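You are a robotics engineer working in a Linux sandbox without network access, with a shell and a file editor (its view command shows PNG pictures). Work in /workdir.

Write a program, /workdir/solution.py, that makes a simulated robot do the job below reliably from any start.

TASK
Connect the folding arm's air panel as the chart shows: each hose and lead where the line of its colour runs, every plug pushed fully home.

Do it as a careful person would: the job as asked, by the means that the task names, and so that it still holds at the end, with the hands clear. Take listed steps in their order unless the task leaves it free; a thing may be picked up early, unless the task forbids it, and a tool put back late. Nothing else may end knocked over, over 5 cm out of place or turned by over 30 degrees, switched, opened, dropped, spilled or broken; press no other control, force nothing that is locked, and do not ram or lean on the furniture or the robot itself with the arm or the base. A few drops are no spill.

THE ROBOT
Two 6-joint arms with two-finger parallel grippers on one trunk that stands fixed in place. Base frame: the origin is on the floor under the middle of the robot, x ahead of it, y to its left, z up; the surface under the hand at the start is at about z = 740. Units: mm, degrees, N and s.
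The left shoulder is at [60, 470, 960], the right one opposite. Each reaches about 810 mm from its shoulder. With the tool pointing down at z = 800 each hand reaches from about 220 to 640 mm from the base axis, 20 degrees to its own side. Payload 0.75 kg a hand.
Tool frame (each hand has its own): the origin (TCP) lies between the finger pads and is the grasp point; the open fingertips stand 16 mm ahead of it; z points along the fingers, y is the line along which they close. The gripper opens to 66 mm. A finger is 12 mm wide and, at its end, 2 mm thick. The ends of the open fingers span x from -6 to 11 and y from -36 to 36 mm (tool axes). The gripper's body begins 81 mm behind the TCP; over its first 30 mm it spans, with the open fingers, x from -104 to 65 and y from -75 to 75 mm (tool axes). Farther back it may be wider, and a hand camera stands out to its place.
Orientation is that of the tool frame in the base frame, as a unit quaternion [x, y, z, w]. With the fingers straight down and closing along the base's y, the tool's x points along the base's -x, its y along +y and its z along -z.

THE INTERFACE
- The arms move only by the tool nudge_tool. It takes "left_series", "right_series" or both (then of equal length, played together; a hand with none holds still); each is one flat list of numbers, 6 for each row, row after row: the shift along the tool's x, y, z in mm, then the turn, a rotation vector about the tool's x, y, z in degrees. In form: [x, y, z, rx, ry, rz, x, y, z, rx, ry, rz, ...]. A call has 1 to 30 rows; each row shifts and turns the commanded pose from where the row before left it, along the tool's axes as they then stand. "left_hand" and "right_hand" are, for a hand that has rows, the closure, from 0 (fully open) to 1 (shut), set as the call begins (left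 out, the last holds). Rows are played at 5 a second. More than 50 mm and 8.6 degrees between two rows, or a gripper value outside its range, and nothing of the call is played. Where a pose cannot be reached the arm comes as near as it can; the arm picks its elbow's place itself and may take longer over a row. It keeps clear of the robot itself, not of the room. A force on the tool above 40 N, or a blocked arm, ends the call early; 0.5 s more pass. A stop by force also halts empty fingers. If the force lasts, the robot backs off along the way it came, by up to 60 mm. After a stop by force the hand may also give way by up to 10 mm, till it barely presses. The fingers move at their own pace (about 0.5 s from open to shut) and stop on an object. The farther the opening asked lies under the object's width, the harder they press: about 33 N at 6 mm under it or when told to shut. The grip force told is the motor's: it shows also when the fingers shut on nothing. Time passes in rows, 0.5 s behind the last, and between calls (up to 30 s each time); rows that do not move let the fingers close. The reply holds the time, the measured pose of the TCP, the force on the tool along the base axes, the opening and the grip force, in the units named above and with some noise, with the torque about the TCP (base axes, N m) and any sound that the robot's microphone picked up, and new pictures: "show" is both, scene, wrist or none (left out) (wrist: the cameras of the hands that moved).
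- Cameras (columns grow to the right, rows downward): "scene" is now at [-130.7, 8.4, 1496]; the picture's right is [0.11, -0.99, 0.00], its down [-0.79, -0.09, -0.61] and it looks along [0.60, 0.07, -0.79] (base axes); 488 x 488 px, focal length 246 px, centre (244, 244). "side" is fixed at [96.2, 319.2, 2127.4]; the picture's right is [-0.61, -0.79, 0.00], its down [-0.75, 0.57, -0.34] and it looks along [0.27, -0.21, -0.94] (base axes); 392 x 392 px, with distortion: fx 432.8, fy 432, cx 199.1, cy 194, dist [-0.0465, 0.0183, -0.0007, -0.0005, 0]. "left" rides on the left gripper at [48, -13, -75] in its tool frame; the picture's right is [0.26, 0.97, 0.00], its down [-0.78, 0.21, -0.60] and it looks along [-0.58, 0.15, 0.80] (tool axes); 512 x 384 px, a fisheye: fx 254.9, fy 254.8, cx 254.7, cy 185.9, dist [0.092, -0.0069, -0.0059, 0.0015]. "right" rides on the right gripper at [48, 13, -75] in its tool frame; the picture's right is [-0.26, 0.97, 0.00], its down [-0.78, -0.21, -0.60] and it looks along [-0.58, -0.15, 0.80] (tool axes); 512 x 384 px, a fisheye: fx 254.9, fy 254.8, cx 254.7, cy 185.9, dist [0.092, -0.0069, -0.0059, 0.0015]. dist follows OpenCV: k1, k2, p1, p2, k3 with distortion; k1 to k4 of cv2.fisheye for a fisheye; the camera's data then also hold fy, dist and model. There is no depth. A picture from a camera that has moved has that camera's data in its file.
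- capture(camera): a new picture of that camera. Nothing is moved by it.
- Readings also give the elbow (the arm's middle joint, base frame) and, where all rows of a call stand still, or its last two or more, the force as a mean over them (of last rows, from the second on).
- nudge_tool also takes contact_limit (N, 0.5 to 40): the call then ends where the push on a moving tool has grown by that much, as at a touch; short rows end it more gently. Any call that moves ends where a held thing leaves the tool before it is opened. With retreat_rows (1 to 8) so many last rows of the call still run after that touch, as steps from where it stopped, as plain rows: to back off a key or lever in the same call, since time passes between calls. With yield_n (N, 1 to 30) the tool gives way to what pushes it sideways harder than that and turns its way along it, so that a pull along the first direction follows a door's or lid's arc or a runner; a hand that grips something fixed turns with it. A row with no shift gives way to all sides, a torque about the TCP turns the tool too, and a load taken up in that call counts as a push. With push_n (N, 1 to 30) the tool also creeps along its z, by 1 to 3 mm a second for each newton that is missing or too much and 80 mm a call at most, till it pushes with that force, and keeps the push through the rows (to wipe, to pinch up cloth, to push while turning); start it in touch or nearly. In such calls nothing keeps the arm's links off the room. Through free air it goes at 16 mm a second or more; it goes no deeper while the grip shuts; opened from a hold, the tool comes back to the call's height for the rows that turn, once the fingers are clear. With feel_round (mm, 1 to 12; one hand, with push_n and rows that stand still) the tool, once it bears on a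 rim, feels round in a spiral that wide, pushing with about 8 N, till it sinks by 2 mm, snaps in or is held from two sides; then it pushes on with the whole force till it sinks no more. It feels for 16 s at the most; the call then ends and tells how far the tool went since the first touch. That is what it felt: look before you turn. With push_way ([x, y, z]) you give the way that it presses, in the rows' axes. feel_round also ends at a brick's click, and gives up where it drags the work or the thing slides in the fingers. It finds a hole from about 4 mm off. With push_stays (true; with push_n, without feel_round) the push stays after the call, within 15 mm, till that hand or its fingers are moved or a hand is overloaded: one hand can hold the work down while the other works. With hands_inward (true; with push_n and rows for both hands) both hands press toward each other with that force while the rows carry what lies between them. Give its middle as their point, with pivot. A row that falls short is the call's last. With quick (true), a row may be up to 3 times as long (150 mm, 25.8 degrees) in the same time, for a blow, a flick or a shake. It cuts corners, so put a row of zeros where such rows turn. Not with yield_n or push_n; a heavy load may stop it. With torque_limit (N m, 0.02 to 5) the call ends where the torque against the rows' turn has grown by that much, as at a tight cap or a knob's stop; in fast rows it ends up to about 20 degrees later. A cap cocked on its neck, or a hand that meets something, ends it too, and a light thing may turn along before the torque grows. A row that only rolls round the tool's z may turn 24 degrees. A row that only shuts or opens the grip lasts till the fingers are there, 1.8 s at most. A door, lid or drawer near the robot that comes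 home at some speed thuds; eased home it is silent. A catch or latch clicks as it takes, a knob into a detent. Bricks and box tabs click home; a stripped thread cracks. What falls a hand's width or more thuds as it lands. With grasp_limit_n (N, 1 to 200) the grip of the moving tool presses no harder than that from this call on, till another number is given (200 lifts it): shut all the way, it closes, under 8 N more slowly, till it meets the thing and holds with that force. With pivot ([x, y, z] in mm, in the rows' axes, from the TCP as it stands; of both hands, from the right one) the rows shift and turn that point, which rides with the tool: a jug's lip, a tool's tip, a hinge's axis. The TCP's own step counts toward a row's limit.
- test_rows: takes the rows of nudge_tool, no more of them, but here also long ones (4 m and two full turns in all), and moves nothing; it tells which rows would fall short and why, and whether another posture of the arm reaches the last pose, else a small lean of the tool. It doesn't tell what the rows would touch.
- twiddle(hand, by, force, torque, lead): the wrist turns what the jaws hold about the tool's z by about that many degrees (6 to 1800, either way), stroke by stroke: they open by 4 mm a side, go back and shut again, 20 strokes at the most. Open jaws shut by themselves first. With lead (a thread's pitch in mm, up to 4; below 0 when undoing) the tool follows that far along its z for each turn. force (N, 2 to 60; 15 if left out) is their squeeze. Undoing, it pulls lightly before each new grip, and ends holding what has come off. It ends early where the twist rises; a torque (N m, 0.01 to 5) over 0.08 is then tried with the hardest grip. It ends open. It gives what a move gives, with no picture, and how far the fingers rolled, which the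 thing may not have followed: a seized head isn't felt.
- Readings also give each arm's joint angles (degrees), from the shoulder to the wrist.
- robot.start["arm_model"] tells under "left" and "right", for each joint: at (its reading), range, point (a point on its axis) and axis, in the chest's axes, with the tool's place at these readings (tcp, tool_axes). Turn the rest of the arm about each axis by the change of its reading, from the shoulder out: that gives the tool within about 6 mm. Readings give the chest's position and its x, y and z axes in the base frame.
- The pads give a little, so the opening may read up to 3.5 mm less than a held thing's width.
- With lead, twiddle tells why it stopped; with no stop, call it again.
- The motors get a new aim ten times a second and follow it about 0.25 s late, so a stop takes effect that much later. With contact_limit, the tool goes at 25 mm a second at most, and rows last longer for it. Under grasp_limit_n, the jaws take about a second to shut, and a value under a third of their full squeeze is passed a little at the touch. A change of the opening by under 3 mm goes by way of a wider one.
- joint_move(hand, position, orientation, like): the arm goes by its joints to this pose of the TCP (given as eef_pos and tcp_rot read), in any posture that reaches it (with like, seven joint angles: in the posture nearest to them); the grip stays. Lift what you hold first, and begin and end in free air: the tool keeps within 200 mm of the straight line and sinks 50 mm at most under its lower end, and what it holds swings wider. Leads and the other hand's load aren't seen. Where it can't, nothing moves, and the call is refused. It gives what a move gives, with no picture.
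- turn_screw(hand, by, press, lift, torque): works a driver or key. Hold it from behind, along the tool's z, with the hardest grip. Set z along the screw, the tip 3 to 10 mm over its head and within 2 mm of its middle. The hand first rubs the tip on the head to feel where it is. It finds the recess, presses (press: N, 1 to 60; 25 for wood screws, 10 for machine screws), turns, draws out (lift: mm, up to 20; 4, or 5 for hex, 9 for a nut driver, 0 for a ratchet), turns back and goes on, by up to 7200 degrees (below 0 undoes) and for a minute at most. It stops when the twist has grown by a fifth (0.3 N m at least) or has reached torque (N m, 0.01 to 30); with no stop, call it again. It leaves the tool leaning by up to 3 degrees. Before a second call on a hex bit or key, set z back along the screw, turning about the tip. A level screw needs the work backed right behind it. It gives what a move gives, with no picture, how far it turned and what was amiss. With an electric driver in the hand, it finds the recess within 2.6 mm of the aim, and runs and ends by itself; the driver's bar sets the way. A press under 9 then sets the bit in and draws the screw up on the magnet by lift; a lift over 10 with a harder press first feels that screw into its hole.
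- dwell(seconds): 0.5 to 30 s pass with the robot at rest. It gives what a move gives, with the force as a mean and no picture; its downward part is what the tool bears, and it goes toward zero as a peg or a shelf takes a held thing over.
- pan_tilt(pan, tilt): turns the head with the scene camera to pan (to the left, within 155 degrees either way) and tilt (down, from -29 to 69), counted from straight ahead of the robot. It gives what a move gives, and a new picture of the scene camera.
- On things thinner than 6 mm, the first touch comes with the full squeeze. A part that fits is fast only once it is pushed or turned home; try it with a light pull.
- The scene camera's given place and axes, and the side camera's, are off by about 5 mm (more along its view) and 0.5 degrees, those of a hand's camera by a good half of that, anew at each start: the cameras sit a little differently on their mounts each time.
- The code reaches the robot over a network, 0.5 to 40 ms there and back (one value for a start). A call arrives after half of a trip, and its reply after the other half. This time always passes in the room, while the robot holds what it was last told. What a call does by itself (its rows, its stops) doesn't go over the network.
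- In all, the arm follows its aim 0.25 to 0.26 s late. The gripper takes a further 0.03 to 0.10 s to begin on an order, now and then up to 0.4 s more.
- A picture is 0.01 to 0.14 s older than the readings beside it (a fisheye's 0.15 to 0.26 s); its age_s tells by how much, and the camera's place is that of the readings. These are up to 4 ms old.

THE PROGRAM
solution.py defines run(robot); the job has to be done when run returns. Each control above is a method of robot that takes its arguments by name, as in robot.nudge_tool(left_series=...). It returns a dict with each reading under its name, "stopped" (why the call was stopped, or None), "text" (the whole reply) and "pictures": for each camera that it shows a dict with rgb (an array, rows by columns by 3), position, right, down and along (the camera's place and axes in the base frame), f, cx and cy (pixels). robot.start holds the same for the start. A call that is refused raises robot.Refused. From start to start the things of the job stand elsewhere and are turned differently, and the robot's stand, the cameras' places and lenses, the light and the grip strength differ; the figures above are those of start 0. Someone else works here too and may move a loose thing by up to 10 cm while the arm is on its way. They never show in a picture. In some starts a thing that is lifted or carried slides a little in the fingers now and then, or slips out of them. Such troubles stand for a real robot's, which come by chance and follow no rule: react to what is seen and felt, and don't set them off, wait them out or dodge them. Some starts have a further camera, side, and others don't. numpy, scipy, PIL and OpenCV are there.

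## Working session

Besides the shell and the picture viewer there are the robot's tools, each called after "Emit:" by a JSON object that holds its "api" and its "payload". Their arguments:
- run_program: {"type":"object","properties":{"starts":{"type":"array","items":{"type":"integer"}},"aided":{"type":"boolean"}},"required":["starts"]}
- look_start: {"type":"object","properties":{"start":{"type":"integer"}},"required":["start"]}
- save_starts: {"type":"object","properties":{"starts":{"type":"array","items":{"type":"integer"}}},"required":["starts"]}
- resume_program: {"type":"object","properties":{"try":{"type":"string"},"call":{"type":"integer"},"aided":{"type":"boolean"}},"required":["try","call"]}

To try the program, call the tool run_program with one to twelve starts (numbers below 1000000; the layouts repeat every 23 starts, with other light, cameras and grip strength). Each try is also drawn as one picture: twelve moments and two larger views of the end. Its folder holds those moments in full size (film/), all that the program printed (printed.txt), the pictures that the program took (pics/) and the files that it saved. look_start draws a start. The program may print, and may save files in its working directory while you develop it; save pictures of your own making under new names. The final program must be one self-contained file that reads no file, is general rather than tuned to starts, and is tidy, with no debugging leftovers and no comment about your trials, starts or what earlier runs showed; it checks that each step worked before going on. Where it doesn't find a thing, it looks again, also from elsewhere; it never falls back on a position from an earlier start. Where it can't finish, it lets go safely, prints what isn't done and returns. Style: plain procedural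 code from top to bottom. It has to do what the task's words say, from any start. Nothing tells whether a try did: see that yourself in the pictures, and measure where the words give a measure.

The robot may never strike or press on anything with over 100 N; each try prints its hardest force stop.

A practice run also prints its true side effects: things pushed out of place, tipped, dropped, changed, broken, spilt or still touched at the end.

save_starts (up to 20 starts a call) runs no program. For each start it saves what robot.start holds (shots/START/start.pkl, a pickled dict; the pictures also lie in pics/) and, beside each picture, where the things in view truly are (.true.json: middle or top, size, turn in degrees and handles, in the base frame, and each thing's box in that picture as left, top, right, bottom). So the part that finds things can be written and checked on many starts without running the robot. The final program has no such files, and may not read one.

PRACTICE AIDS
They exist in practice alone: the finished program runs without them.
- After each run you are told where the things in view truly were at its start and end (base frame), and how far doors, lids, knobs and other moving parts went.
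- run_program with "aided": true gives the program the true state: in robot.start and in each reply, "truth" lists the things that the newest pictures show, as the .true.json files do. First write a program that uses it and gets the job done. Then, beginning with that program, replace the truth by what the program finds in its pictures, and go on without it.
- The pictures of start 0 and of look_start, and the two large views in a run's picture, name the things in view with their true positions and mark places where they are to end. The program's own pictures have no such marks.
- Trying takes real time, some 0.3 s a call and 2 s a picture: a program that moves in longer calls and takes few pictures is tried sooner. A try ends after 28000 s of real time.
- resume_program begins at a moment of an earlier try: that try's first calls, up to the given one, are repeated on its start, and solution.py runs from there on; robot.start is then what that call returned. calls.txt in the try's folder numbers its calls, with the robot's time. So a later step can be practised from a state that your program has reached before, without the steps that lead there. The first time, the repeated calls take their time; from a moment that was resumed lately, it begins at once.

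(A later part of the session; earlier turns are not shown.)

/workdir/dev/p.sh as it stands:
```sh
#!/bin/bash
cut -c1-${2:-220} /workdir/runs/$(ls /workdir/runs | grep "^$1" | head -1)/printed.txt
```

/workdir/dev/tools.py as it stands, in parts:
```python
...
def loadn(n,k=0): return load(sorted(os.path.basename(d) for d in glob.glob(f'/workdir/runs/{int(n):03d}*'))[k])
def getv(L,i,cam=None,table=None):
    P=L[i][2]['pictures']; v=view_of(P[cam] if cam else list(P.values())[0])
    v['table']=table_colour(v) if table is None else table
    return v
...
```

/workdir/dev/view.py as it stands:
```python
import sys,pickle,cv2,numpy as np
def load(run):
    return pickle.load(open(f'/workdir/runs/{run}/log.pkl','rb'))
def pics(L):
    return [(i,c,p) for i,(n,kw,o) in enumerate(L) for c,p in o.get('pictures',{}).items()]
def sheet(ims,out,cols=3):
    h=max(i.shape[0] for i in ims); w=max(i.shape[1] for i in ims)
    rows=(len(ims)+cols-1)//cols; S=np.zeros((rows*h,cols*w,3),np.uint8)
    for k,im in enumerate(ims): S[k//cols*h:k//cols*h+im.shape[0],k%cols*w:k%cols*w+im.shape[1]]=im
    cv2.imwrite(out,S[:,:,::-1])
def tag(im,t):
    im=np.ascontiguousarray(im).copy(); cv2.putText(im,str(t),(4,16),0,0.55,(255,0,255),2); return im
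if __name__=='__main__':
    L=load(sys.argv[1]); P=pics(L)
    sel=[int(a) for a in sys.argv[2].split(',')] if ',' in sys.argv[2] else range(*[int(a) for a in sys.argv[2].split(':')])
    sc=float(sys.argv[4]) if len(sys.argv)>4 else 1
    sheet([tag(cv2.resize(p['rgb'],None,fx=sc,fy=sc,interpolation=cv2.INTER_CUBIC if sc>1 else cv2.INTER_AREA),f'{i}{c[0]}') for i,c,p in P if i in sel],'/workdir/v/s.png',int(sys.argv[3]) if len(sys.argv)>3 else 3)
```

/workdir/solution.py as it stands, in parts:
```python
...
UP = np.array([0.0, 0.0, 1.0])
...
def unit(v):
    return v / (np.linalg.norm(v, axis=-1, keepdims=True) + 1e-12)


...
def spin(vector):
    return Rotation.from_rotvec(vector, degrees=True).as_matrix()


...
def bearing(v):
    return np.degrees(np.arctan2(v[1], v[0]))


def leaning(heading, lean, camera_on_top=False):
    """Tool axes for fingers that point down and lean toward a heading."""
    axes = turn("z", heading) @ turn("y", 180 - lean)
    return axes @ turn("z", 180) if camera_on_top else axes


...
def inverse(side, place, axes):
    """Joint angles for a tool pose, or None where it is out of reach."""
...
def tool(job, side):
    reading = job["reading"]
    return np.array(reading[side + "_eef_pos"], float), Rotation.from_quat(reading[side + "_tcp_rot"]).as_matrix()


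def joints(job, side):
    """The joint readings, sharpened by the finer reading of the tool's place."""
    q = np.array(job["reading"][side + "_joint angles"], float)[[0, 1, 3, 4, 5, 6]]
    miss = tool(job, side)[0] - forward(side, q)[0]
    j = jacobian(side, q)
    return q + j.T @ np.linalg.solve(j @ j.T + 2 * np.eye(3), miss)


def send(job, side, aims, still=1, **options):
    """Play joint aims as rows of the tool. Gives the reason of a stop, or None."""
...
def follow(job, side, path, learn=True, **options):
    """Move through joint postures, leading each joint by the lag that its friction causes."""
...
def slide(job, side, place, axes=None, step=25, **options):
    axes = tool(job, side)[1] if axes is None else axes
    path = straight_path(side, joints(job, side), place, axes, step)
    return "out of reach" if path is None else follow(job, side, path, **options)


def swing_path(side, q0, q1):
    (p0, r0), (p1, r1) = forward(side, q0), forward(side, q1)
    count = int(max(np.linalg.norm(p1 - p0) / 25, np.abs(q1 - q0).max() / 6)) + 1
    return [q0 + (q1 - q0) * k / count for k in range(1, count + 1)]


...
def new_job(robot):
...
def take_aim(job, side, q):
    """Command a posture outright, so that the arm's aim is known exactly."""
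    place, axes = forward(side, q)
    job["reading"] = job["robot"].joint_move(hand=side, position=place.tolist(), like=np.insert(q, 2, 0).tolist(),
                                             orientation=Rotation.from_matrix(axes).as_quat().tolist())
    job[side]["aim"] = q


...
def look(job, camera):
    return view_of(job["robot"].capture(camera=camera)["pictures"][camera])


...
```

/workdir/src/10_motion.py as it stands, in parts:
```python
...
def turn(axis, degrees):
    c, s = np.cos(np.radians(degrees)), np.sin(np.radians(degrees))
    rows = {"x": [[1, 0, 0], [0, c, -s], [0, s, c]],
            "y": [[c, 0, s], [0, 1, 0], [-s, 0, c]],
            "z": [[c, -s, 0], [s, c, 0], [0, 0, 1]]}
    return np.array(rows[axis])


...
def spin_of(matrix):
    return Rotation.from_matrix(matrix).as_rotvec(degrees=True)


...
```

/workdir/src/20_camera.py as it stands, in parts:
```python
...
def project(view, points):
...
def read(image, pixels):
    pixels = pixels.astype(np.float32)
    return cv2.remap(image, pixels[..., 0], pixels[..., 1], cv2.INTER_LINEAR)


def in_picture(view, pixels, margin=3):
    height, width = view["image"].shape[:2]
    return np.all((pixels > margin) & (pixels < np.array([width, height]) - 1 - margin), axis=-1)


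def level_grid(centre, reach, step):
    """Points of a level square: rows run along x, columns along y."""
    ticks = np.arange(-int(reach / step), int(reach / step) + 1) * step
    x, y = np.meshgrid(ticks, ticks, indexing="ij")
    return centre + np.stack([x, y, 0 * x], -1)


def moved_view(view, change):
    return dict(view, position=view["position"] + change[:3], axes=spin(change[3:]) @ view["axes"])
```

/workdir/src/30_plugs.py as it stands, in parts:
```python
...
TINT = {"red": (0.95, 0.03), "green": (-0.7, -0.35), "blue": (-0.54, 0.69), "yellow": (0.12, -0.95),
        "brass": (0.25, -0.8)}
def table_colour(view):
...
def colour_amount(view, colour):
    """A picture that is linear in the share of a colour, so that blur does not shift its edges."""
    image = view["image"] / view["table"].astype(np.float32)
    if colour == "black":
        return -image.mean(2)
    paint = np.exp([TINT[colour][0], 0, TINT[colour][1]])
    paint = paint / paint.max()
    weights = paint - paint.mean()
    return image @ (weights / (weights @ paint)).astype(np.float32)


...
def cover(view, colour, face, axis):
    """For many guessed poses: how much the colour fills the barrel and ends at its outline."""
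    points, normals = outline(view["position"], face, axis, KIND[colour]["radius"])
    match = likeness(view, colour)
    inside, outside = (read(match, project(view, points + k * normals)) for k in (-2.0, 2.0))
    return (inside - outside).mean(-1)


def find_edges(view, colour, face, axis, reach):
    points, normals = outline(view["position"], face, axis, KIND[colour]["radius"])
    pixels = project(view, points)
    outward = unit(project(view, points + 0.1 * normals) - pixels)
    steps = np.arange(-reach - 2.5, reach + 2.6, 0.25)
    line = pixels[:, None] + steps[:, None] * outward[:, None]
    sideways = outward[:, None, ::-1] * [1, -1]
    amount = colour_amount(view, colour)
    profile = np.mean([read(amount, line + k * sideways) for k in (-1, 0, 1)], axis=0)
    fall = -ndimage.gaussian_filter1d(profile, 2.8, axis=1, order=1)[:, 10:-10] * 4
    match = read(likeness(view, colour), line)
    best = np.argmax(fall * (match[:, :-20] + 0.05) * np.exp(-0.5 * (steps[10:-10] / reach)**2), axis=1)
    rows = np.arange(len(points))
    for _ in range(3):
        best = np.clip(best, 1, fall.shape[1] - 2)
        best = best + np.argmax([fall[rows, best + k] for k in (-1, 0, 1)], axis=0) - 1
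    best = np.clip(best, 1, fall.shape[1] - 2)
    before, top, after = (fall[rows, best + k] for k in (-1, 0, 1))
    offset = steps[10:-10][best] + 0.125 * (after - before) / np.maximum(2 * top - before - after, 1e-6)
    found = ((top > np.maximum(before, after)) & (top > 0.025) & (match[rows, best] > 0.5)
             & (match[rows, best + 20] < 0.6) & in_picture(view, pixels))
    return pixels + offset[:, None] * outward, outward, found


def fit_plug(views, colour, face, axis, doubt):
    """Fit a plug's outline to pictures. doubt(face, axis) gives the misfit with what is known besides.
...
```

View /workdir/v/s.png

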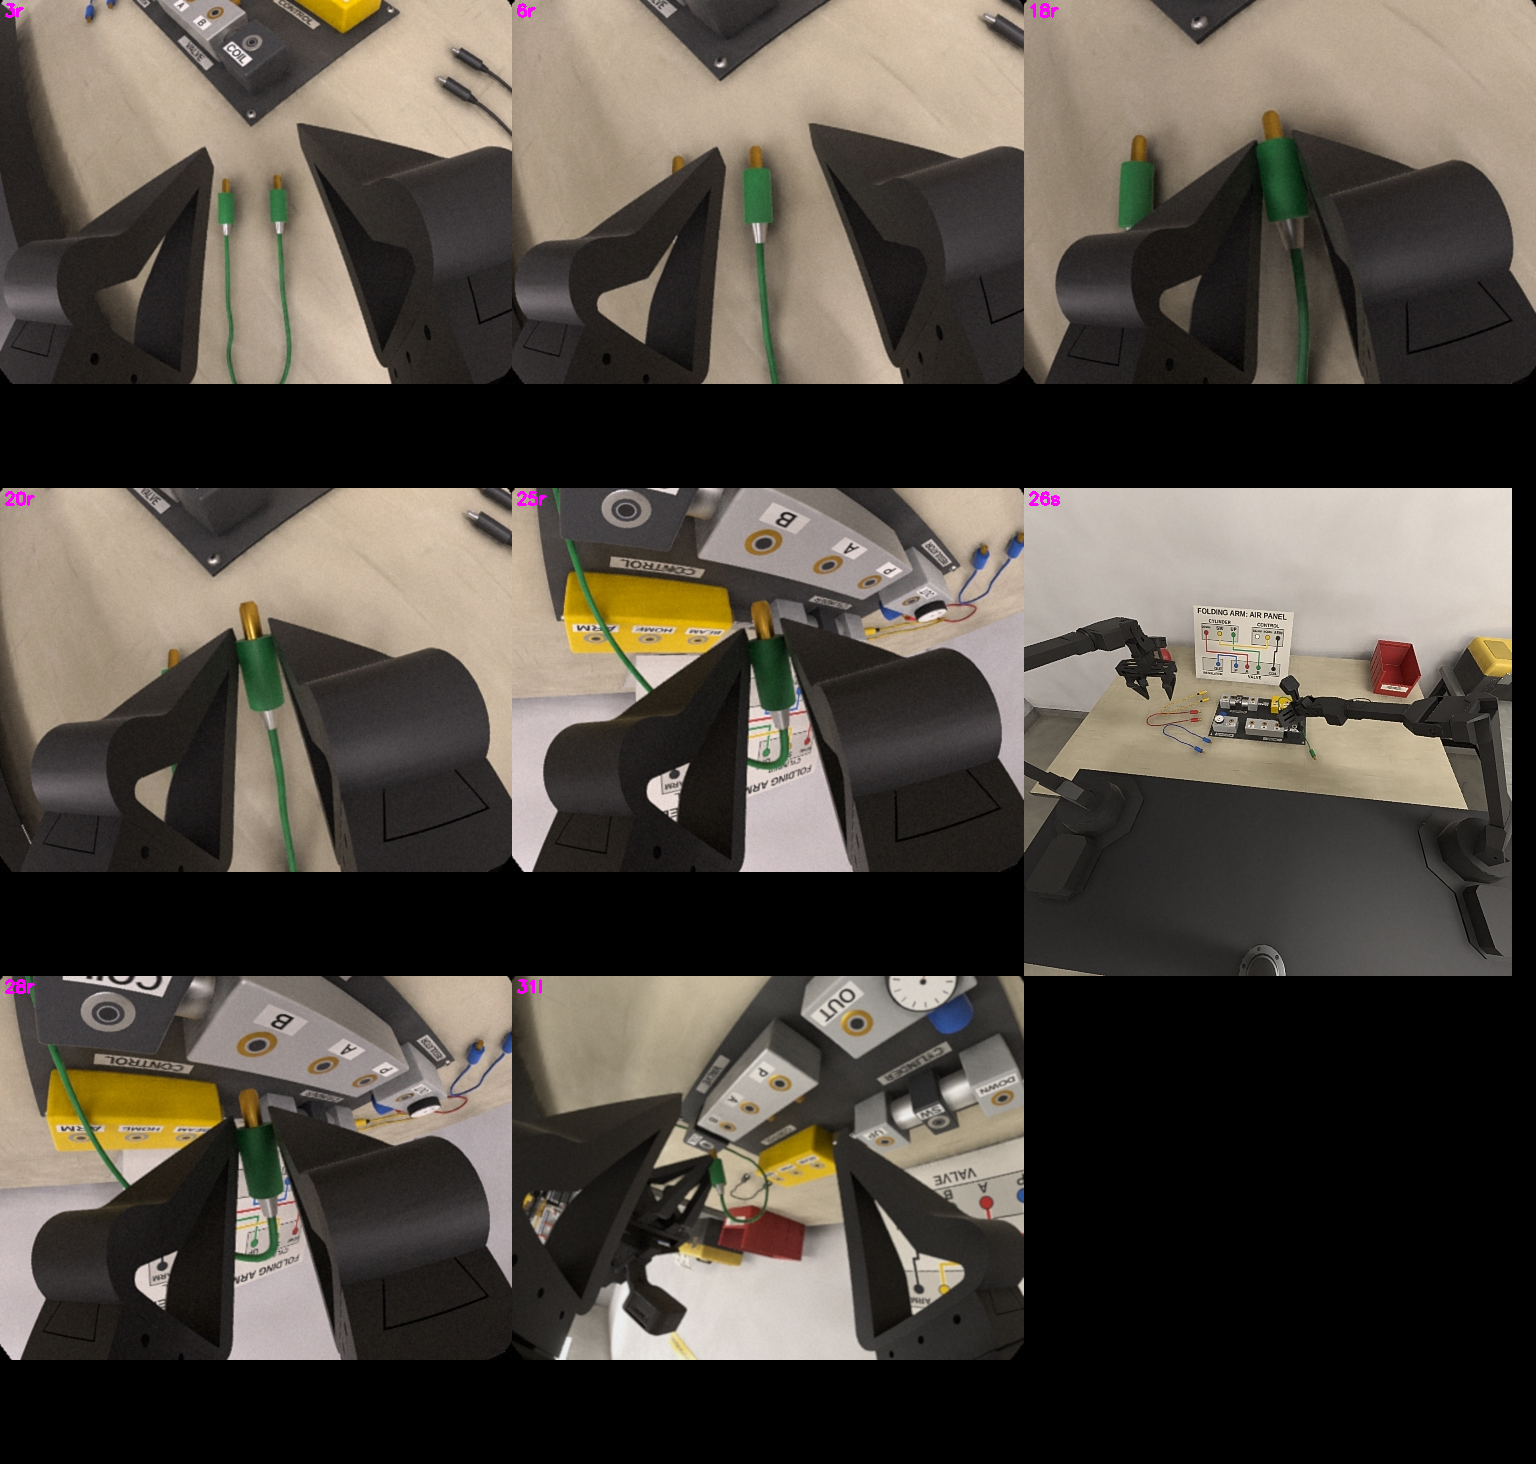

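```bash
cd /workdir; cat > src/40_panel.py <<'EOF'


# ---------------------------------------------------------------- panel

SOCKET_Z = 791.0
# Places of the sockets on the panel, from COIL: toward the back, toward the left.
SOCKETS = {"COIL": (0, 0), "B": (0, 61.3), "A": (0, 107.3), "P": (0, 153.3), "OUT": (0, 228.1),
           "ARM": (117, -7.5), "HOME": (117, 32.6), "BEAM": (117, 72.7),
           "UP": (117, 166.6), "SW": (117, 221.1), "DOWN": (117, 275.8)}


def on_panel(panel, back, left, z=SOCKET_Z):
    return np.array([panel[0], panel[1], z]) + turn("z", panel[2]) @ [back, left, 0]


def socket_place(panel, name):
    return on_panel(panel, *SOCKETS[name])


def ring_map(view, centre, reach, step):
    """For each point of a level grid: how well the edges round it run like those of a socket's rings."""
    top = read(view["image"], project(view, level_grid(centre, reach, step)))
    top = cv2.GaussianBlur(top, (0, 0), 0.5 / step)
    gx, gy = (cv2.Sobel(top, cv2.CV_32F, *order) / (8 * step) for order in ((1, 0), (0, 1)))
    energy = (gx * gx + gy * gy).sum(2) + 60
    y, x, _ = np.moveaxis(level_grid(np.zeros(3), 11, step), -1, 0)
    r = np.hypot(x, y) + 1e-6
    weight = np.exp(-(r - 9)**2 / 1.5) + 1.5 * np.exp(-((r - 4.4) / 1.7)**4)
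    weight /= weight.sum() * r**2
    return (cv2.filter2D((gx * gx - gy * gy).sum(2) / energy, -1, weight * (x * x - y * y))
            + cv2.filter2D((2 * gx * gy).sum(2) / energy, -1, weight * 2 * x * y))


def find_ring(view, guess, reach):
    """The pixel at the middle of the socket nearest to a guess, and how clearly it shows."""
    step = 0.7 if reach > 8 else 0.4
    score = ring_map(view, guess, reach + 12, step)
    offsets = level_grid(np.zeros(3), reach + 12, step)
    i, j = np.unravel_index(np.where(np.linalg.norm(offsets, axis=-1) < reach, score, -1).argmax(), score.shape)
    fine = [(c - a) / max(2 * (2 * b - a - c), 1e-6) for a, b, c in (score[i - 1:i + 2, j], score[i, j - 1:j + 2])]
    return project(view, guess + offsets[i, j] + step * np.r_[np.clip(fine, -1, 1), 0]), score[i, j]


def locate(view, panel, names, reaches=(19, 6, 3)):
    """Correct a view's pose by the sockets that it shows. Gives the view and the names of those sockets."""
    change, rings = np.zeros(6), {}

    def misfit(x):
        moved = moved_view(view, x)
        gaps = [(project(moved, socket_place(panel, name)) - pixel) / 0.3 for name, pixel in rings.items()]
        return np.concatenate(gaps + [x[:3] / 10, x[3:] / 3])

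    for reach in reaches:
        moved, rings = moved_view(view, change), {}
        for name in names:
            if in_picture(moved, project(moved, socket_place(panel, name)), 8):
                pixel, score = find_ring(moved, socket_place(panel, name), reach)
                if score > 0.42:
                    rings[name] = pixel
        if rings:
            change = least_squares(misfit, change, loss="soft_l1").x
    return moved_view(view, change), list(rings)
EOF
python3 - <<'EOF'
import re
s=open('/workdir/src/30_plugs.py').read()
s=s.replace('''    image = view["image"] / view["table"].astype(np.float32)
''','''    image = (view["image"] / view["table"].astype(np.float32))**2
''')
open('/workdir/src/30_plugs.py','w').write(s)
EOF
cat > dev/t4.py <<'EOF'
from tools import *
import time
L=loadn(6); panel=np.array([452,-35,0.])
for i in (3,25,28,31):
    v=getv(L,i,table=np.array([170,155,130.])); t=time.time()
    w,names=locate(v,panel,SOCKETS); print(i,names,w['position']-v['position'],spin_of(w['axes']@v['axes'].T),round(time.time()-t,2))
print(L[0][2].keys()); print(L[17][2]['text'])
print(table_colour(getv(L,3)))
EOF
cd dev; python3 t4.py
```

```text
3 [] [0. 0. 0.] [0. 0. 0.] 0.02
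25 ['COIL', 'B', 'A', 'P', 'OUT', 'ARM', 'HOME', 'BEAM'] [ 8.78 -3.99  1.39] [-0.45  2.03 -1.68] 0.13
28 ['COIL', 'B', 'A', 'P', 'OUT', 'ARM', 'HOME', 'BEAM'] [ 9.2  -4.05  2.03] [-0.54  1.98 -1.86] 0.13
31 ['COIL', 'B', 'A', 'P', 'OUT', 'HOME', 'BEAM', 'UP', 'SW', 'DOWN'] [ 1.45 -2.62  2.01] [-1.72  2.71  0.86] 0.13
dict_keys(['stopped', 'text', 't', 'left_eef_pos', 'left_tcp_rot', 'left_contact_force', 'left_torque', 'left_opening', 'left_grasp_force', 'left_joint angles', 'left_elbow', 'right_eef_pos', 'right_tcp_rot', 'right_contact_force', 'right_torque', 'right_opening', 'right_grasp_force', 'right_joint angles', 'right_elbow', 'chest position', 'chest axes', 'head pan, tilt', 'truth', 'pictures', 'arm_model'])
t: 18.8
left_eef_pos: [359.5, 372.2, 993.8]
left_tcp_rot: [0.001, 1.0, 0.0, -0.004]
left_contact_force: [0.1, -0.1, 0.7]
left_mean force: [0.46, -0.08, 0.03]
left_torque: [-0.01, 0.02, -0.04]
left_opening: 66.0
left_grasp_force: 0.0
left_joint angles: [18.0, -6.4, 0.0, 110.2, 0.1, 76.8, 17.8]
left_elbow: [84.0, 462.1, 1265.1]
right_eef_pos: [376.8, -169.2, 746.4]
right_tcp_rot: [0.789, 0.478, 0.329, -0.203]
right_contact_force: [-7.0, -4.0, 14.5]
right_mean force: [-6.56, -3.42, 12.99]
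right_torque: [-1.51, 1.01, -0.26]
right_opening: 13.6
right_grasp_force: 33.4
right_joint angles: [34.6, 34.5, 0.0, 128.6, 139.7, 31.5, 15.6]
right_elbow: [239.9, -346.3, 1173.0]
right joints allow a turn about the tool's z of: [160.0, -190.0]
chest position: [-0.3, -0.1, 959.9]
chest axes: [[1.0, 0.0, 0.0002], [0.0, 1.0, 0.0], [-0.0002, 0.0, 1.0]]
head pan, tilt: [6.3, 52.5]
[193.62 175.71 155.  ]
```

```bash
cd /workdir; python3 - <<'EOF'
s=open('/workdir/src/30_plugs.py').read()
s=s.replace("paint = np.exp([TINT[colour][0], 0, TINT[colour][1]])","paint = np.exp([TINT[colour][0], 0, TINT[colour][1]])**2").replace("top > 0.025","top > 0.008")
open('/workdir/src/30_plugs.py','w').write(s)
EOF
cat > dev/rec.py <<'EOF'


import pickle, time, copy, glob
np.set_printoptions(precision=2, suppress=True, linewidth=170)
LOG=[]; STATES={}; JOB=[None]
def snap():
    if JOB[0] is not None: STATES[len(LOG)-1]=copy.deepcopy({k:v for k,v in JOB[0].items() if k not in ('robot','reading','views')})
class Rec:
    def __init__(s, robot):
        s.r=robot; s.start=robot.start; s.Refused=robot.Refused; s.truth=robot.start.get('truth')
        LOG.append(('start',{},robot.start))
    def __getattr__(s,name):
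        def f(**kw):
            snap()
            out=getattr(s.r,name)(**kw)
            LOG.append((name,kw,out))
            if out.get('truth'): s.truth=out['truth']
            extra=[k for k in out if k not in KNOWN and 'mean force' not in k and 'joints allow' not in k]
            if out['stopped'] or extra: print('   [%d]'%(len(LOG)-1),name,out['stopped'],{k:out[k] for k in extra})
            return out
        return f
KNOWN=['stopped','text','t','chest position','chest axes','head pan, tilt','truth','pictures','taken','arm_model']+[s+k for s in ('left_','right_') for k in ('eef_pos','tcp_rot','contact_force','torque','opening','grasp_force','joint angles','elbow')]
def save():
    snap(); pickle.dump(LOG,open('log.pkl','wb')); pickle.dump(STATES,open('states.pkl','wb'))
def restore(job,run,call):
    job.update(pickle.load(open(glob.glob('/workdir/runs/%03d*/states.pkl'%run)[0] if isinstance(run,int) else '/workdir/runs/%s/states.pkl'%run,'rb'))[call])
def say(*a): print(len(LOG)-1,*a)
def tplugs(rb,col): return [(t['centre'],t['tilt']) for t in rb.truth or [] if t['name'].startswith(col) and 'plug' in t['name']]
def st(job,side,tag,want=None):
    r=job['reading']; p,R=tool(job,side)
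    say(tag,'p',p,'' if want is None else 'err %s'%(p-want),'lag',job[side]['aim']-joints(job,side),'F',r.get(side+'_mean force',r[side+'_contact_force']),'open',r[side+'_opening'])
EOF
cat > dev/exl.py <<'EOF'
def heading(deg): return np.stack([np.cos(np.radians(deg)),np.sin(np.radians(deg)),0*np.asarray(deg)],-1)
def lying(job,side,col,face,axis,reach,spread):
    v=look(job,side); v['table']=job['table']
    g=np.arange(-reach,reach+.1,1.5); H=bearing(axis)+np.arange(-spread,spread+.1,5)
    dx,dy,h=[a.ravel() for a in np.meshgrid(g,g,H)]
    ax=heading(h); F=face-14*axis+np.stack([dx,dy,0*dx],-1)+14*ax
    sc=cover(v,col,F,ax); k=sc.argmax()
    f,a,sh=fit_plug([v],col,F[k],ax[k],lambda f,a:np.array([(f[2]-face[2])/4,a[2]/0.04]))
    p,R=tool(job,side)
    say('lying',sc[k].round(2),f,bearing(a).round(1),np.degrees(np.arcsin(a[2])).round(1),sh,'tool',(f-p)@R,a@R)
    return f,a
def held(job,side,col,ft,at):
    v=look(job,side); v['table']=job['table']; p,R=tool(job,side)
    f,a,sh=fit_plug([v],col,p+R@ft,R@at,lambda f,a:np.r_[((f-p)@R-ft)/3,(a@R-at)/0.15])
    ft,at=(f-p)@R,a@R
    say('held',ft,at,'alpha',np.degrees(np.arctan2(at[0],at[2])).round(1),sh,'tilt',np.degrees(np.arccos(-a[2])).round(1),tplugs(job['robot'],col))
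    return v,ft,at
def grasp(job,side,col,face,axis,**opt):
    def pose(f,a):
        a=unit(a*[1,1,0]); return f-22*a+UP*6, leaning(bearing(a),45,True)
    tcp,R=pose(face,axis); job[side]['closure']=0.45
    follow(job,side,swing_path(side,joints(job,side),inverse(side,tcp+UP*70,R)))
    v=look(job,side); job['table']=table_colour(v)
    face,axis=lying(job,side,col,face,axis,21,20); tcp,R=pose(face,axis)
    slide(job,side,tcp+UP*22,R); st(job,side,'hover',tcp+UP*22)
    face,axis=lying(job,side,col,face,axis,6,5); tcp,R=pose(face,axis)
    for h in (8,2,-2,-6,-10,-14):
        slide(job,side,tcp+UP*h,R,learn=h>5,still=2); st(job,side,h,tcp+UP*h)
        if tool(job,side)[0][2]>tcp[2]+h+2.5 and h<0: break
    face,axis=lying(job,side,col,face,axis,3,0)
    job[side]['closure']=1; send(job,side,[],still=6,**opt); st(job,side,'grip')
    p,R=tool(job,side); ft,at=(face-p)@R,axis@R; ft[1]=0; at[1]=0
    v,ft,at=held(job,side,col,ft,unit(at))
    for h,step in ((10,2),(30,4),(90,10)):
        slide(job,side,p+UP*h,R,step=step,learn=False); v,ft,at=held(job,side,col,ft,at)
    return ft,at
def upright(at,head):
    """tool axes that set the held plug upright"""
    R=leaning(head,np.degrees(np.arctan2(at[0],at[2]))); a=R@at
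    return spin(np.degrees(np.cross(a,-UP)))@R
EOF
cat > dev/ex4.py <<'EOF'
def run(robot):
    rb=Rec(robot); job=new_job(rb); JOB[0]=job; side='right'; col='green'
    try:
        take_aim(job,side,joints(job,side)); take_aim(job,'left',joints(job,'left'))
        a=heading(63); ft,at=grasp(job,side,col,np.array([381,-162,747.5])+13*a,a)
        panel=np.array([452,-35,0.]); S=socket_place(panel,'B'); R2=upright(at,48)
        t2=S+UP*50-R2@ft
        follow(job,side,swing_path(side,joints(job,side),inverse(side,t2,R2))); st(job,side,'over',t2)
        follow(job,'left',swing_path('left',joints(job,'left'),inverse('left',np.array([400,110,830.]),leaning(-45,45))))
        for h in (22,18,18):
            v,ft,at=held(job,side,col,ft,at); w,names=locate(v,panel,SOCKETS); p,R=tool(job,side)
            D=w['axes']@v['axes'].T
            face=w['position']+D@(p+R@ft-v['position']); ax=D@R@at
            say('true face',face-S,'axis',ax,len(names),w['position']-v['position'],spin_of(D))
            R2=D.T@upright(at,48); t2=p+R@ft+D.T@(S+UP*h-face)-R2@ft
            slide(job,side,t2,R2); st(job,side,'hover',t2)
        v,ft,at=held(job,side,col,ft,at); w,names=locate(v,panel,SOCKETS); p,R=tool(job,side); D=w['axes']@v['axes'].T
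        face=w['position']+D@(p+R@ft-v['position']); ax=D@R@at; say('true face',face-S,'axis',ax)
        v2=look(job,'left'); v2['table']=job['table']; w2,names=locate(v2,panel,SOCKETS)
        f2,a2,sh=fit_plug([w,w2],col,face,ax,lambda f,a:np.zeros(1)); say('stereo',f2-S,a2,sh,len(names))
        job['ft'],job['at']=ft,at; job['goal']=(p+D.T@(S-(face+14*ax)+UP*0),R)
        for h in (2,-1,-4,-7,-10,-13,-16,-20,-24,-28):
            t=job['goal'][0]+UP*h
            slide(job,side,t,R2,learn=False,still=2,step=2); st(job,side,h,t)
            if h in (-4,-13,-28): held(job,side,col,ft,at); look(job,'left')
    finally: save()
EOF
cat src/*.py dev/rec.py dev/exl.py dev/ex4.py > solution.py
```

```text
(no output)
```

Emit:
{"api": "run_program", "payload": {"starts": [0], "aided": true}}

```text
start 0: the program ran to its end; ended at 58 s after 47 calls; force stops 0; side effects: ap green hose b is still touched; ap green hose b does not stay where it was left; picture: runs/007_start0/film.png
truly, at the start (base frame, mm): blue hose middle [403.0, 392.0, 743.0]; blue hose plug middle [339.0, 300.0, 747.0], turned 150.0 degrees; blue hose plug middle [383.0, 281.0, 747.0], turned 149.0 degrees; red hose middle [471.0, 469.0, 746.0]; red hose plug middle [476.0, 354.0, 747.0], turned -168.0 degrees; red hose plug middle [517.0, 370.0, 747.0], turned -170.0 degrees; green hose middle [297.0, -237.0, 743.0]; green hose plug middle [342.0, -133.0, 747.0], turned -32.0 degrees; green hose plug middle [381.0, -162.0, 747.0], turned -27.0 degrees; black lead middle [647.0, -289.0, 743.0]; black lead plug middle [594.0, -192.0, 746.0], turned 24.0 degrees; black lead plug middle [640.0, -179.0, 746.0], turned 32.0 degrees; yellow lead middle [550.0, 445.0,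 745.0]; yellow lead plug middle [591.0, 344.0, 746.0], turned 34.0 degrees; yellow lead plug middle [633.0, 370.0, 746.0], turned 35.0 degrees
truly, at the end (base frame, mm): blue hose middle [403.0, 392.0, 743.0]; blue hose plug middle [339.0, 300.0, 747.0], turned 150.0 degrees; blue hose plug middle [383.0, 281.0, 747.0], turned 149.0 degrees; red hose middle [471.0, 469.0, 746.0]; red hose plug middle [517.0, 370.0, 747.0], turned -170.0 degrees; green hose middle [479.0, -61.0, 796.0]; green hose plug middle [345.0, -104.0, 748.0], turned 101.0 degrees; green hose plug middle [477.0, 23.0, 810.0], turned 51.0 degrees; black lead middle [647.0, -289.0, 743.0]; black lead plug middle [594.0, -192.0, 746.0], turned 24.0 degrees; black lead plug middle [640.0, -179.0, 746.0], turned 32.0 degrees; yellow lead middle [550.0, 445.0, 745.0]; yellow lead plug middle [591.0, 344.0, 746.0], turned 34.0 degrees; yellow lead plug middle [633.0, 370.0, 746.0], turned 35.0 degrees; chart middle [822.0, 214.0, 873.0], turned -91.0 degrees
.17 -25.14] F [-2.7, -3.8, 3.3] open 13.6
28 held [15.53 -0.01 17.82] [0.8  0.04 0.59] alpha 53.5 0.55 tilt 2.3 [([345.0, -104.0, 748.0], 90), ([472.0, 13.0, 824.0], 9)]
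28 true face [-1.77 -2.15 20.55] axis [-0.04 -0.02 -1.  ] 0 [0. 0. 0.] [0. 0. 0.]
   [29] nudge_tool None {'right hand out of reach, approached as far as the arm can': "row 1 (row 1: the arm can't take that pose from this posture; short by 5.0 mm and 2.0 degrees)"}
29 hover p [447.9  22.  834.4] err [ 0.06 -1.22  2.34] lag [  0.33   0.49   0.38 -21.89   1.94  21.22] F [-1.8, -2.9, 4.0] open 13.6
30 held [15.24 -0.18 18.5 ] [0.8  0.03 0.6 ] alpha 53.3 0.55 tilt 1.6 [([345.0, -104.0, 748.0], 90), ([473.0, 14.0, 824.0], 9)]
30 true face [-0.06 -1.1  20.  ] axis [-0.02 -0.02 -1.  ]
31 stereo [ 0.37 -0.75 19.89] [-0.01 -0.01 -1.  ] 0.2875 1
32 2 p [446.3  22.8 829.1] err [-1.94 -0.56 -1.3 ] lag [  0.19   0.55   0.72 -19.26   1.94  18.88] F [0.31, -0.67, 1.06] open 13.6
33 -1 p [446.   23.3 826.3] err [-2.24 -0.06 -1.1 ] lag [  0.18   0.55   0.67 -16.18   2.14  15.62] F [-0.04, -0.05, 1.06] open 13.6
34 -4 p [446.   24.2 824.1] err [-2.24  0.84 -0.3 ] lag [  0.18   0.56   0.62 -11.07   2.16  10.63] F [0.46, 0.14, 1.45] open 13.6
35 held [15.11 -0.41 18.81] [0.8  0.04 0.59] alpha 53.5 0.5 tilt 1.5 [([345.0, -104.0, 748.0], 90), ([472.0, 17.0, 816.0], 10)]
37 -7 p [445.8  22.3 819.3] err [-2.44 -1.06 -2.1 ] lag [  0.16   0.56   0.46 -13.93   2.09  13.41] F [-0.66, -1.07, 1.92] open 13.6
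38 -10 p [445.6  23.3 818.1] err [-2.64 -0.06 -0.3 ] lag [  0.12   0.7    0.51 -12.48   2.31  11.97] F [-0.74, -1.14, 2.77] open 13.6
39 -13 p [446.5  23.7 818. ] err [-1.74  0.34  2.6 ] lag [ -0.14   0.93   0.51 -10.91   2.25  10.42] F [-1.28, -0.93, 4.16] open 13.6
40 held [14.47 -0.39 20.06] [0.78 0.04 0.63] alpha 51.1 0.45 tilt 1.2 [([345.0, -104.0, 748.0], 90), ([473.0, 17.0, 810.0], 10)]
42 -16 p [448.4  24.1 817.6] err [0.16 0.74 5.2 ] lag [-0.01  1.03  0.6  -7.94  2.1   7.37] F [-0.71, -0.45, 4.61] open 13.6
43 -20 p [448.8  25.7 817.4] err [0.56 2.34 9.  ] lag [ 0.23  1.3   0.79 -8.74  2.14  8.59] F [0.28, -1.14, 6.6] open 13.6
44 -24 p [449.3  27.2 816.9] err [ 1.06  3.84 12.5 ] lag [ 0.16  1.52  0.92 -8.08  2.06  7.85] F [-0.55, -1.84, 8.91] open 13.6
45 -28 p [450.6  28.2 816.7] err [ 2.36  4.84 16.3 ] lag [-0.14  1.79  1.09 -7.87  2.17  7.48] F [-2.21, -2.13, 11.47] open 13.6
46 held [13.26 -0.16 21.53] [0.71 0.06 0.71] alpha 45.0 0.4 tilt 9.0 [([345.0, -104.0, 748.0], 90), ([477.0, 23.0, 810.0], 12)]
```

```bash
cd /workdir; dev/p.sh 007 | head -36; python3 dev/view.py 007_start0 5,12,14,16,18,20,24,30,31,40,41,46,47 4 1
```

```text
5 lying 0.99 [ 372.41 -155.73  743.88] 55.2 0.1 1.0 tool [-53.57 -13.23  66.02] [0.69 0.14 0.71]
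6 hover p [ 358.4 -174.9  767.9] err [-1.44 -1.12 -3.98] lag [ 0.25 -0.18  0.11  0.38 -0.05 -0.09] F [1.6, 0.9, 2.0] open 36.0
7 lying 0.97 [ 368.13 -148.33  742.81] 54.6 7.9 0.95 tool [ 1.91 -7.05 37.11] [0.8  0.01 0.6 ]
8 8 p [ 354.9 -166.4  755.4] err [-0.48 -0.14 -1.41] lag [ 0.02 -0.27 -0.79 -0.56  0.01  0.46] F [-2.22, -3.0, 3.42] open 36.0
9 2 p [ 355.3 -166.6  750.8] err [-0.08 -0.34 -0.01] lag [-0.28 -0.15 -0.81 -0.59  0.26  0.15] F [-3.03, -2.11, 4.2] open 36.0
10 -2 p [ 355.5 -166.5  748. ] err [ 0.12 -0.24  1.19] lag [-0.19  0.05 -0.85  0.15  0.27  0.07] F [-3.86, -2.53, 6.88] open 36.0
11 -6 p [ 356.2 -166.2  747.3] err [0.82 0.06 4.49] lag [-0.14  0.62 -0.97  0.25  0.48 -0.2 ] F [-8.43, -7.01, 19.99] open 36.0
12 lying 1.0 [ 367.55 -147.16  743.64] 55.9 1.1 0.8 tool [13.01 -1.83 18.22] [ 0.72 -0.03  0.69]
13 grip p [ 356.9 -165.8  747.5]  lag [-0.11  0.62 -0.83  0.34  0.58 -0.3 ] F [-7.86, -6.14, 17.38] open 13.6
14 held [12.41  0.18 19.73] [ 0.7  -0.01  0.71] alpha 44.5 0.575 tilt 89.8 [([342.0, -133.0, 747.0], 90), ([384.0, -162.0, 748.0], 90)]
16 held [13.34  0.76 19.38] [0.78 0.02 0.63] alpha 51.0 0.525 tilt 96.6 [([342.0, -133.0, 748.0], 90), ([385.0, -160.0, 762.0], 90)]
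18 held [13.8   0.13 18.43] [0.81 0.03 0.59] alpha 53.7 0.625 tilt 99.3 [([342.0, -133.0, 748.0], 90), ([385.0, -159.0, 782.0], 91)]
20 held [14.04  0.71 18.28] [0.81 0.03 0.59] alpha 53.8 0.55 tilt 99.4 [([338.0, -130.0, 748.0], 90), ([381.0, -157.0, 843.0], 91)]
22 over p [447.2  21.8 861.3] err [-0.56  0.36 -1.84] lag [ 0.02 -0.43 -0.62 -3.68 -0.36  3.37] F [-3.3, -2.6, 3.3] open 13.6
24 held [15.19 -0.18 18.92] [0.79 0.03 0.61] alpha 52.3 0.525 tilt 1.5 [([344.0, -103.0, 748.0], 86), ([473.0, 16.0, 853.0], 11)]
24 true face [ 0.28  1.58 48.08] axis [ 0.01  0.02 -1.  ] 0 [0. 0. 0.] [0. 0. 0.]
25 hover p [446.3  22.  835.7] err [-1.21 -0.68 -0.87] lag [ 0.04 -0.28 -0.85 -2.6   0.4   2.59] F [-3.5, -4.3, 4.5] open 13.6
26 held [14.17 -0.31 20.17] [0.76 0.03 0.65] alpha 49.8 0.525 tilt 2.2 [([345.0, -104.0, 748.0], 90), ([472.0, 15.0, 826.0], 9)]
26 true face [-0.22  0.41 21.13] axis [ 0.02  0.03 -1.  ] 0 [0. 0. 0.] [0. 0. 0.]
27 hover p [446.9  21.5 834.8] err [-0.18 -0.81  1.97] lag [  0.01   0.05  -2.03  25.37   0.17 -25.14] F [-2.7, -3.8, 3.3] open 13.6
28 held [15.53 -0.01 17.82] [0.8  0.04 0.59] alpha 53.5 0.55 tilt 2.3 [([345.0, -104.0, 748.0], 90), ([472.0, 13.0, 824.0], 9)]
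28 true face [-1.77 -2.15 20.55] axis [-0.04 -0.02 -1.  ] 0 [0. 0. 0.] [0. 0. 0.]
   [29] nudge_tool None {'right hand out of reach, approached as far as the arm can': "row 1 (row 1: the arm can't take that pose from this posture; short by 5.0 mm and 2.0 degrees)"}
29 hover p [447.9  22.  834.4] err [ 0.06 -1.22  2.34] lag [  0.33   0.49   0.38 -21.89   1.94  21.22] F [-1.8, -2.9, 4.0] open 13.6
30 held [15.24 -0.18 18.5 ] [0.8  0.03 0.6 ] alpha 53.3 0.55 tilt 1.6 [([345.0, -104.0, 748.0], 90), ([473.0, 14.0, 824.0], 9)]
30 true face [-0.06 -1.1  20.  ] axis [-0.02 -0.02 -1.  ]
31 stereo [ 0.37 -0.75 19.89] [-0.01 -0.01 -1.  ] 0.2875 1
32 2 p [446.3  22.8 829.1] err [-1.94 -0.56 -1.3 ] lag [  0.19   0.55   0.72 -19.26   1.94  18.88] F [0.31, -0.67, 1.06] open 13.6
33 -1 p [446.   23.3 826.3] err [-2.24 -0.06 -1.1 ] lag [  0.18   0.55   0.67 -16.18   2.14  15.62] F [-0.04, -0.05, 1.06] open 13.6
34 -4 p [446.   24.2 824.1] err [-2.24  0.84 -0.3 ] lag [  0.18   0.56   0.62 -11.07   2.16  10.63] F [0.46, 0.14, 1.45] open 13.6
35 held [15.11 -0.41 18.81] [0.8  0.04 0.59] alpha 53.5 0.5 tilt 1.5 [([345.0, -104.0, 748.0], 90), ([472.0, 17.0, 816.0], 10)]
37 -7 p [445.8  22.3 819.3] err [-2.44 -1.06 -2.1 ] lag [  0.16   0.56   0.46 -13.93   2.09  13.41] F [-0.66, -1.07, 1.92] open 13.6
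38 -10 p [445.6  23.3 818.1] err [-2.64 -0.06 -0.3 ] lag [  0.12   0.7    0.51 -12.48   2.31  11.97] F [-0.74, -1.14, 2.77] open 13.6
39 -13 p [446.5  23.7 818. ] err [-1.74  0.34  2.6 ] lag [ -0.14   0.93   0.51 -10.91   2.25  10.42] F [-1.28, -0.93, 4.16] open 13.6
40 held [14.47 -0.39 20.06] [0.78 0.04 0.63] alpha 51.1 0.45 tilt 1.2 [([345.0, -104.0, 748.0], 90), ([473.0, 17.0, 810.0], 10)]
42 -16 p [448.4  24.1 817.6] err [0.16 0.74 5.2 ] lag [-0.01  1.03  0.6  -7.94  2.1   7.37] F [-0.71, -0.45, 4.61] open 13.6
```

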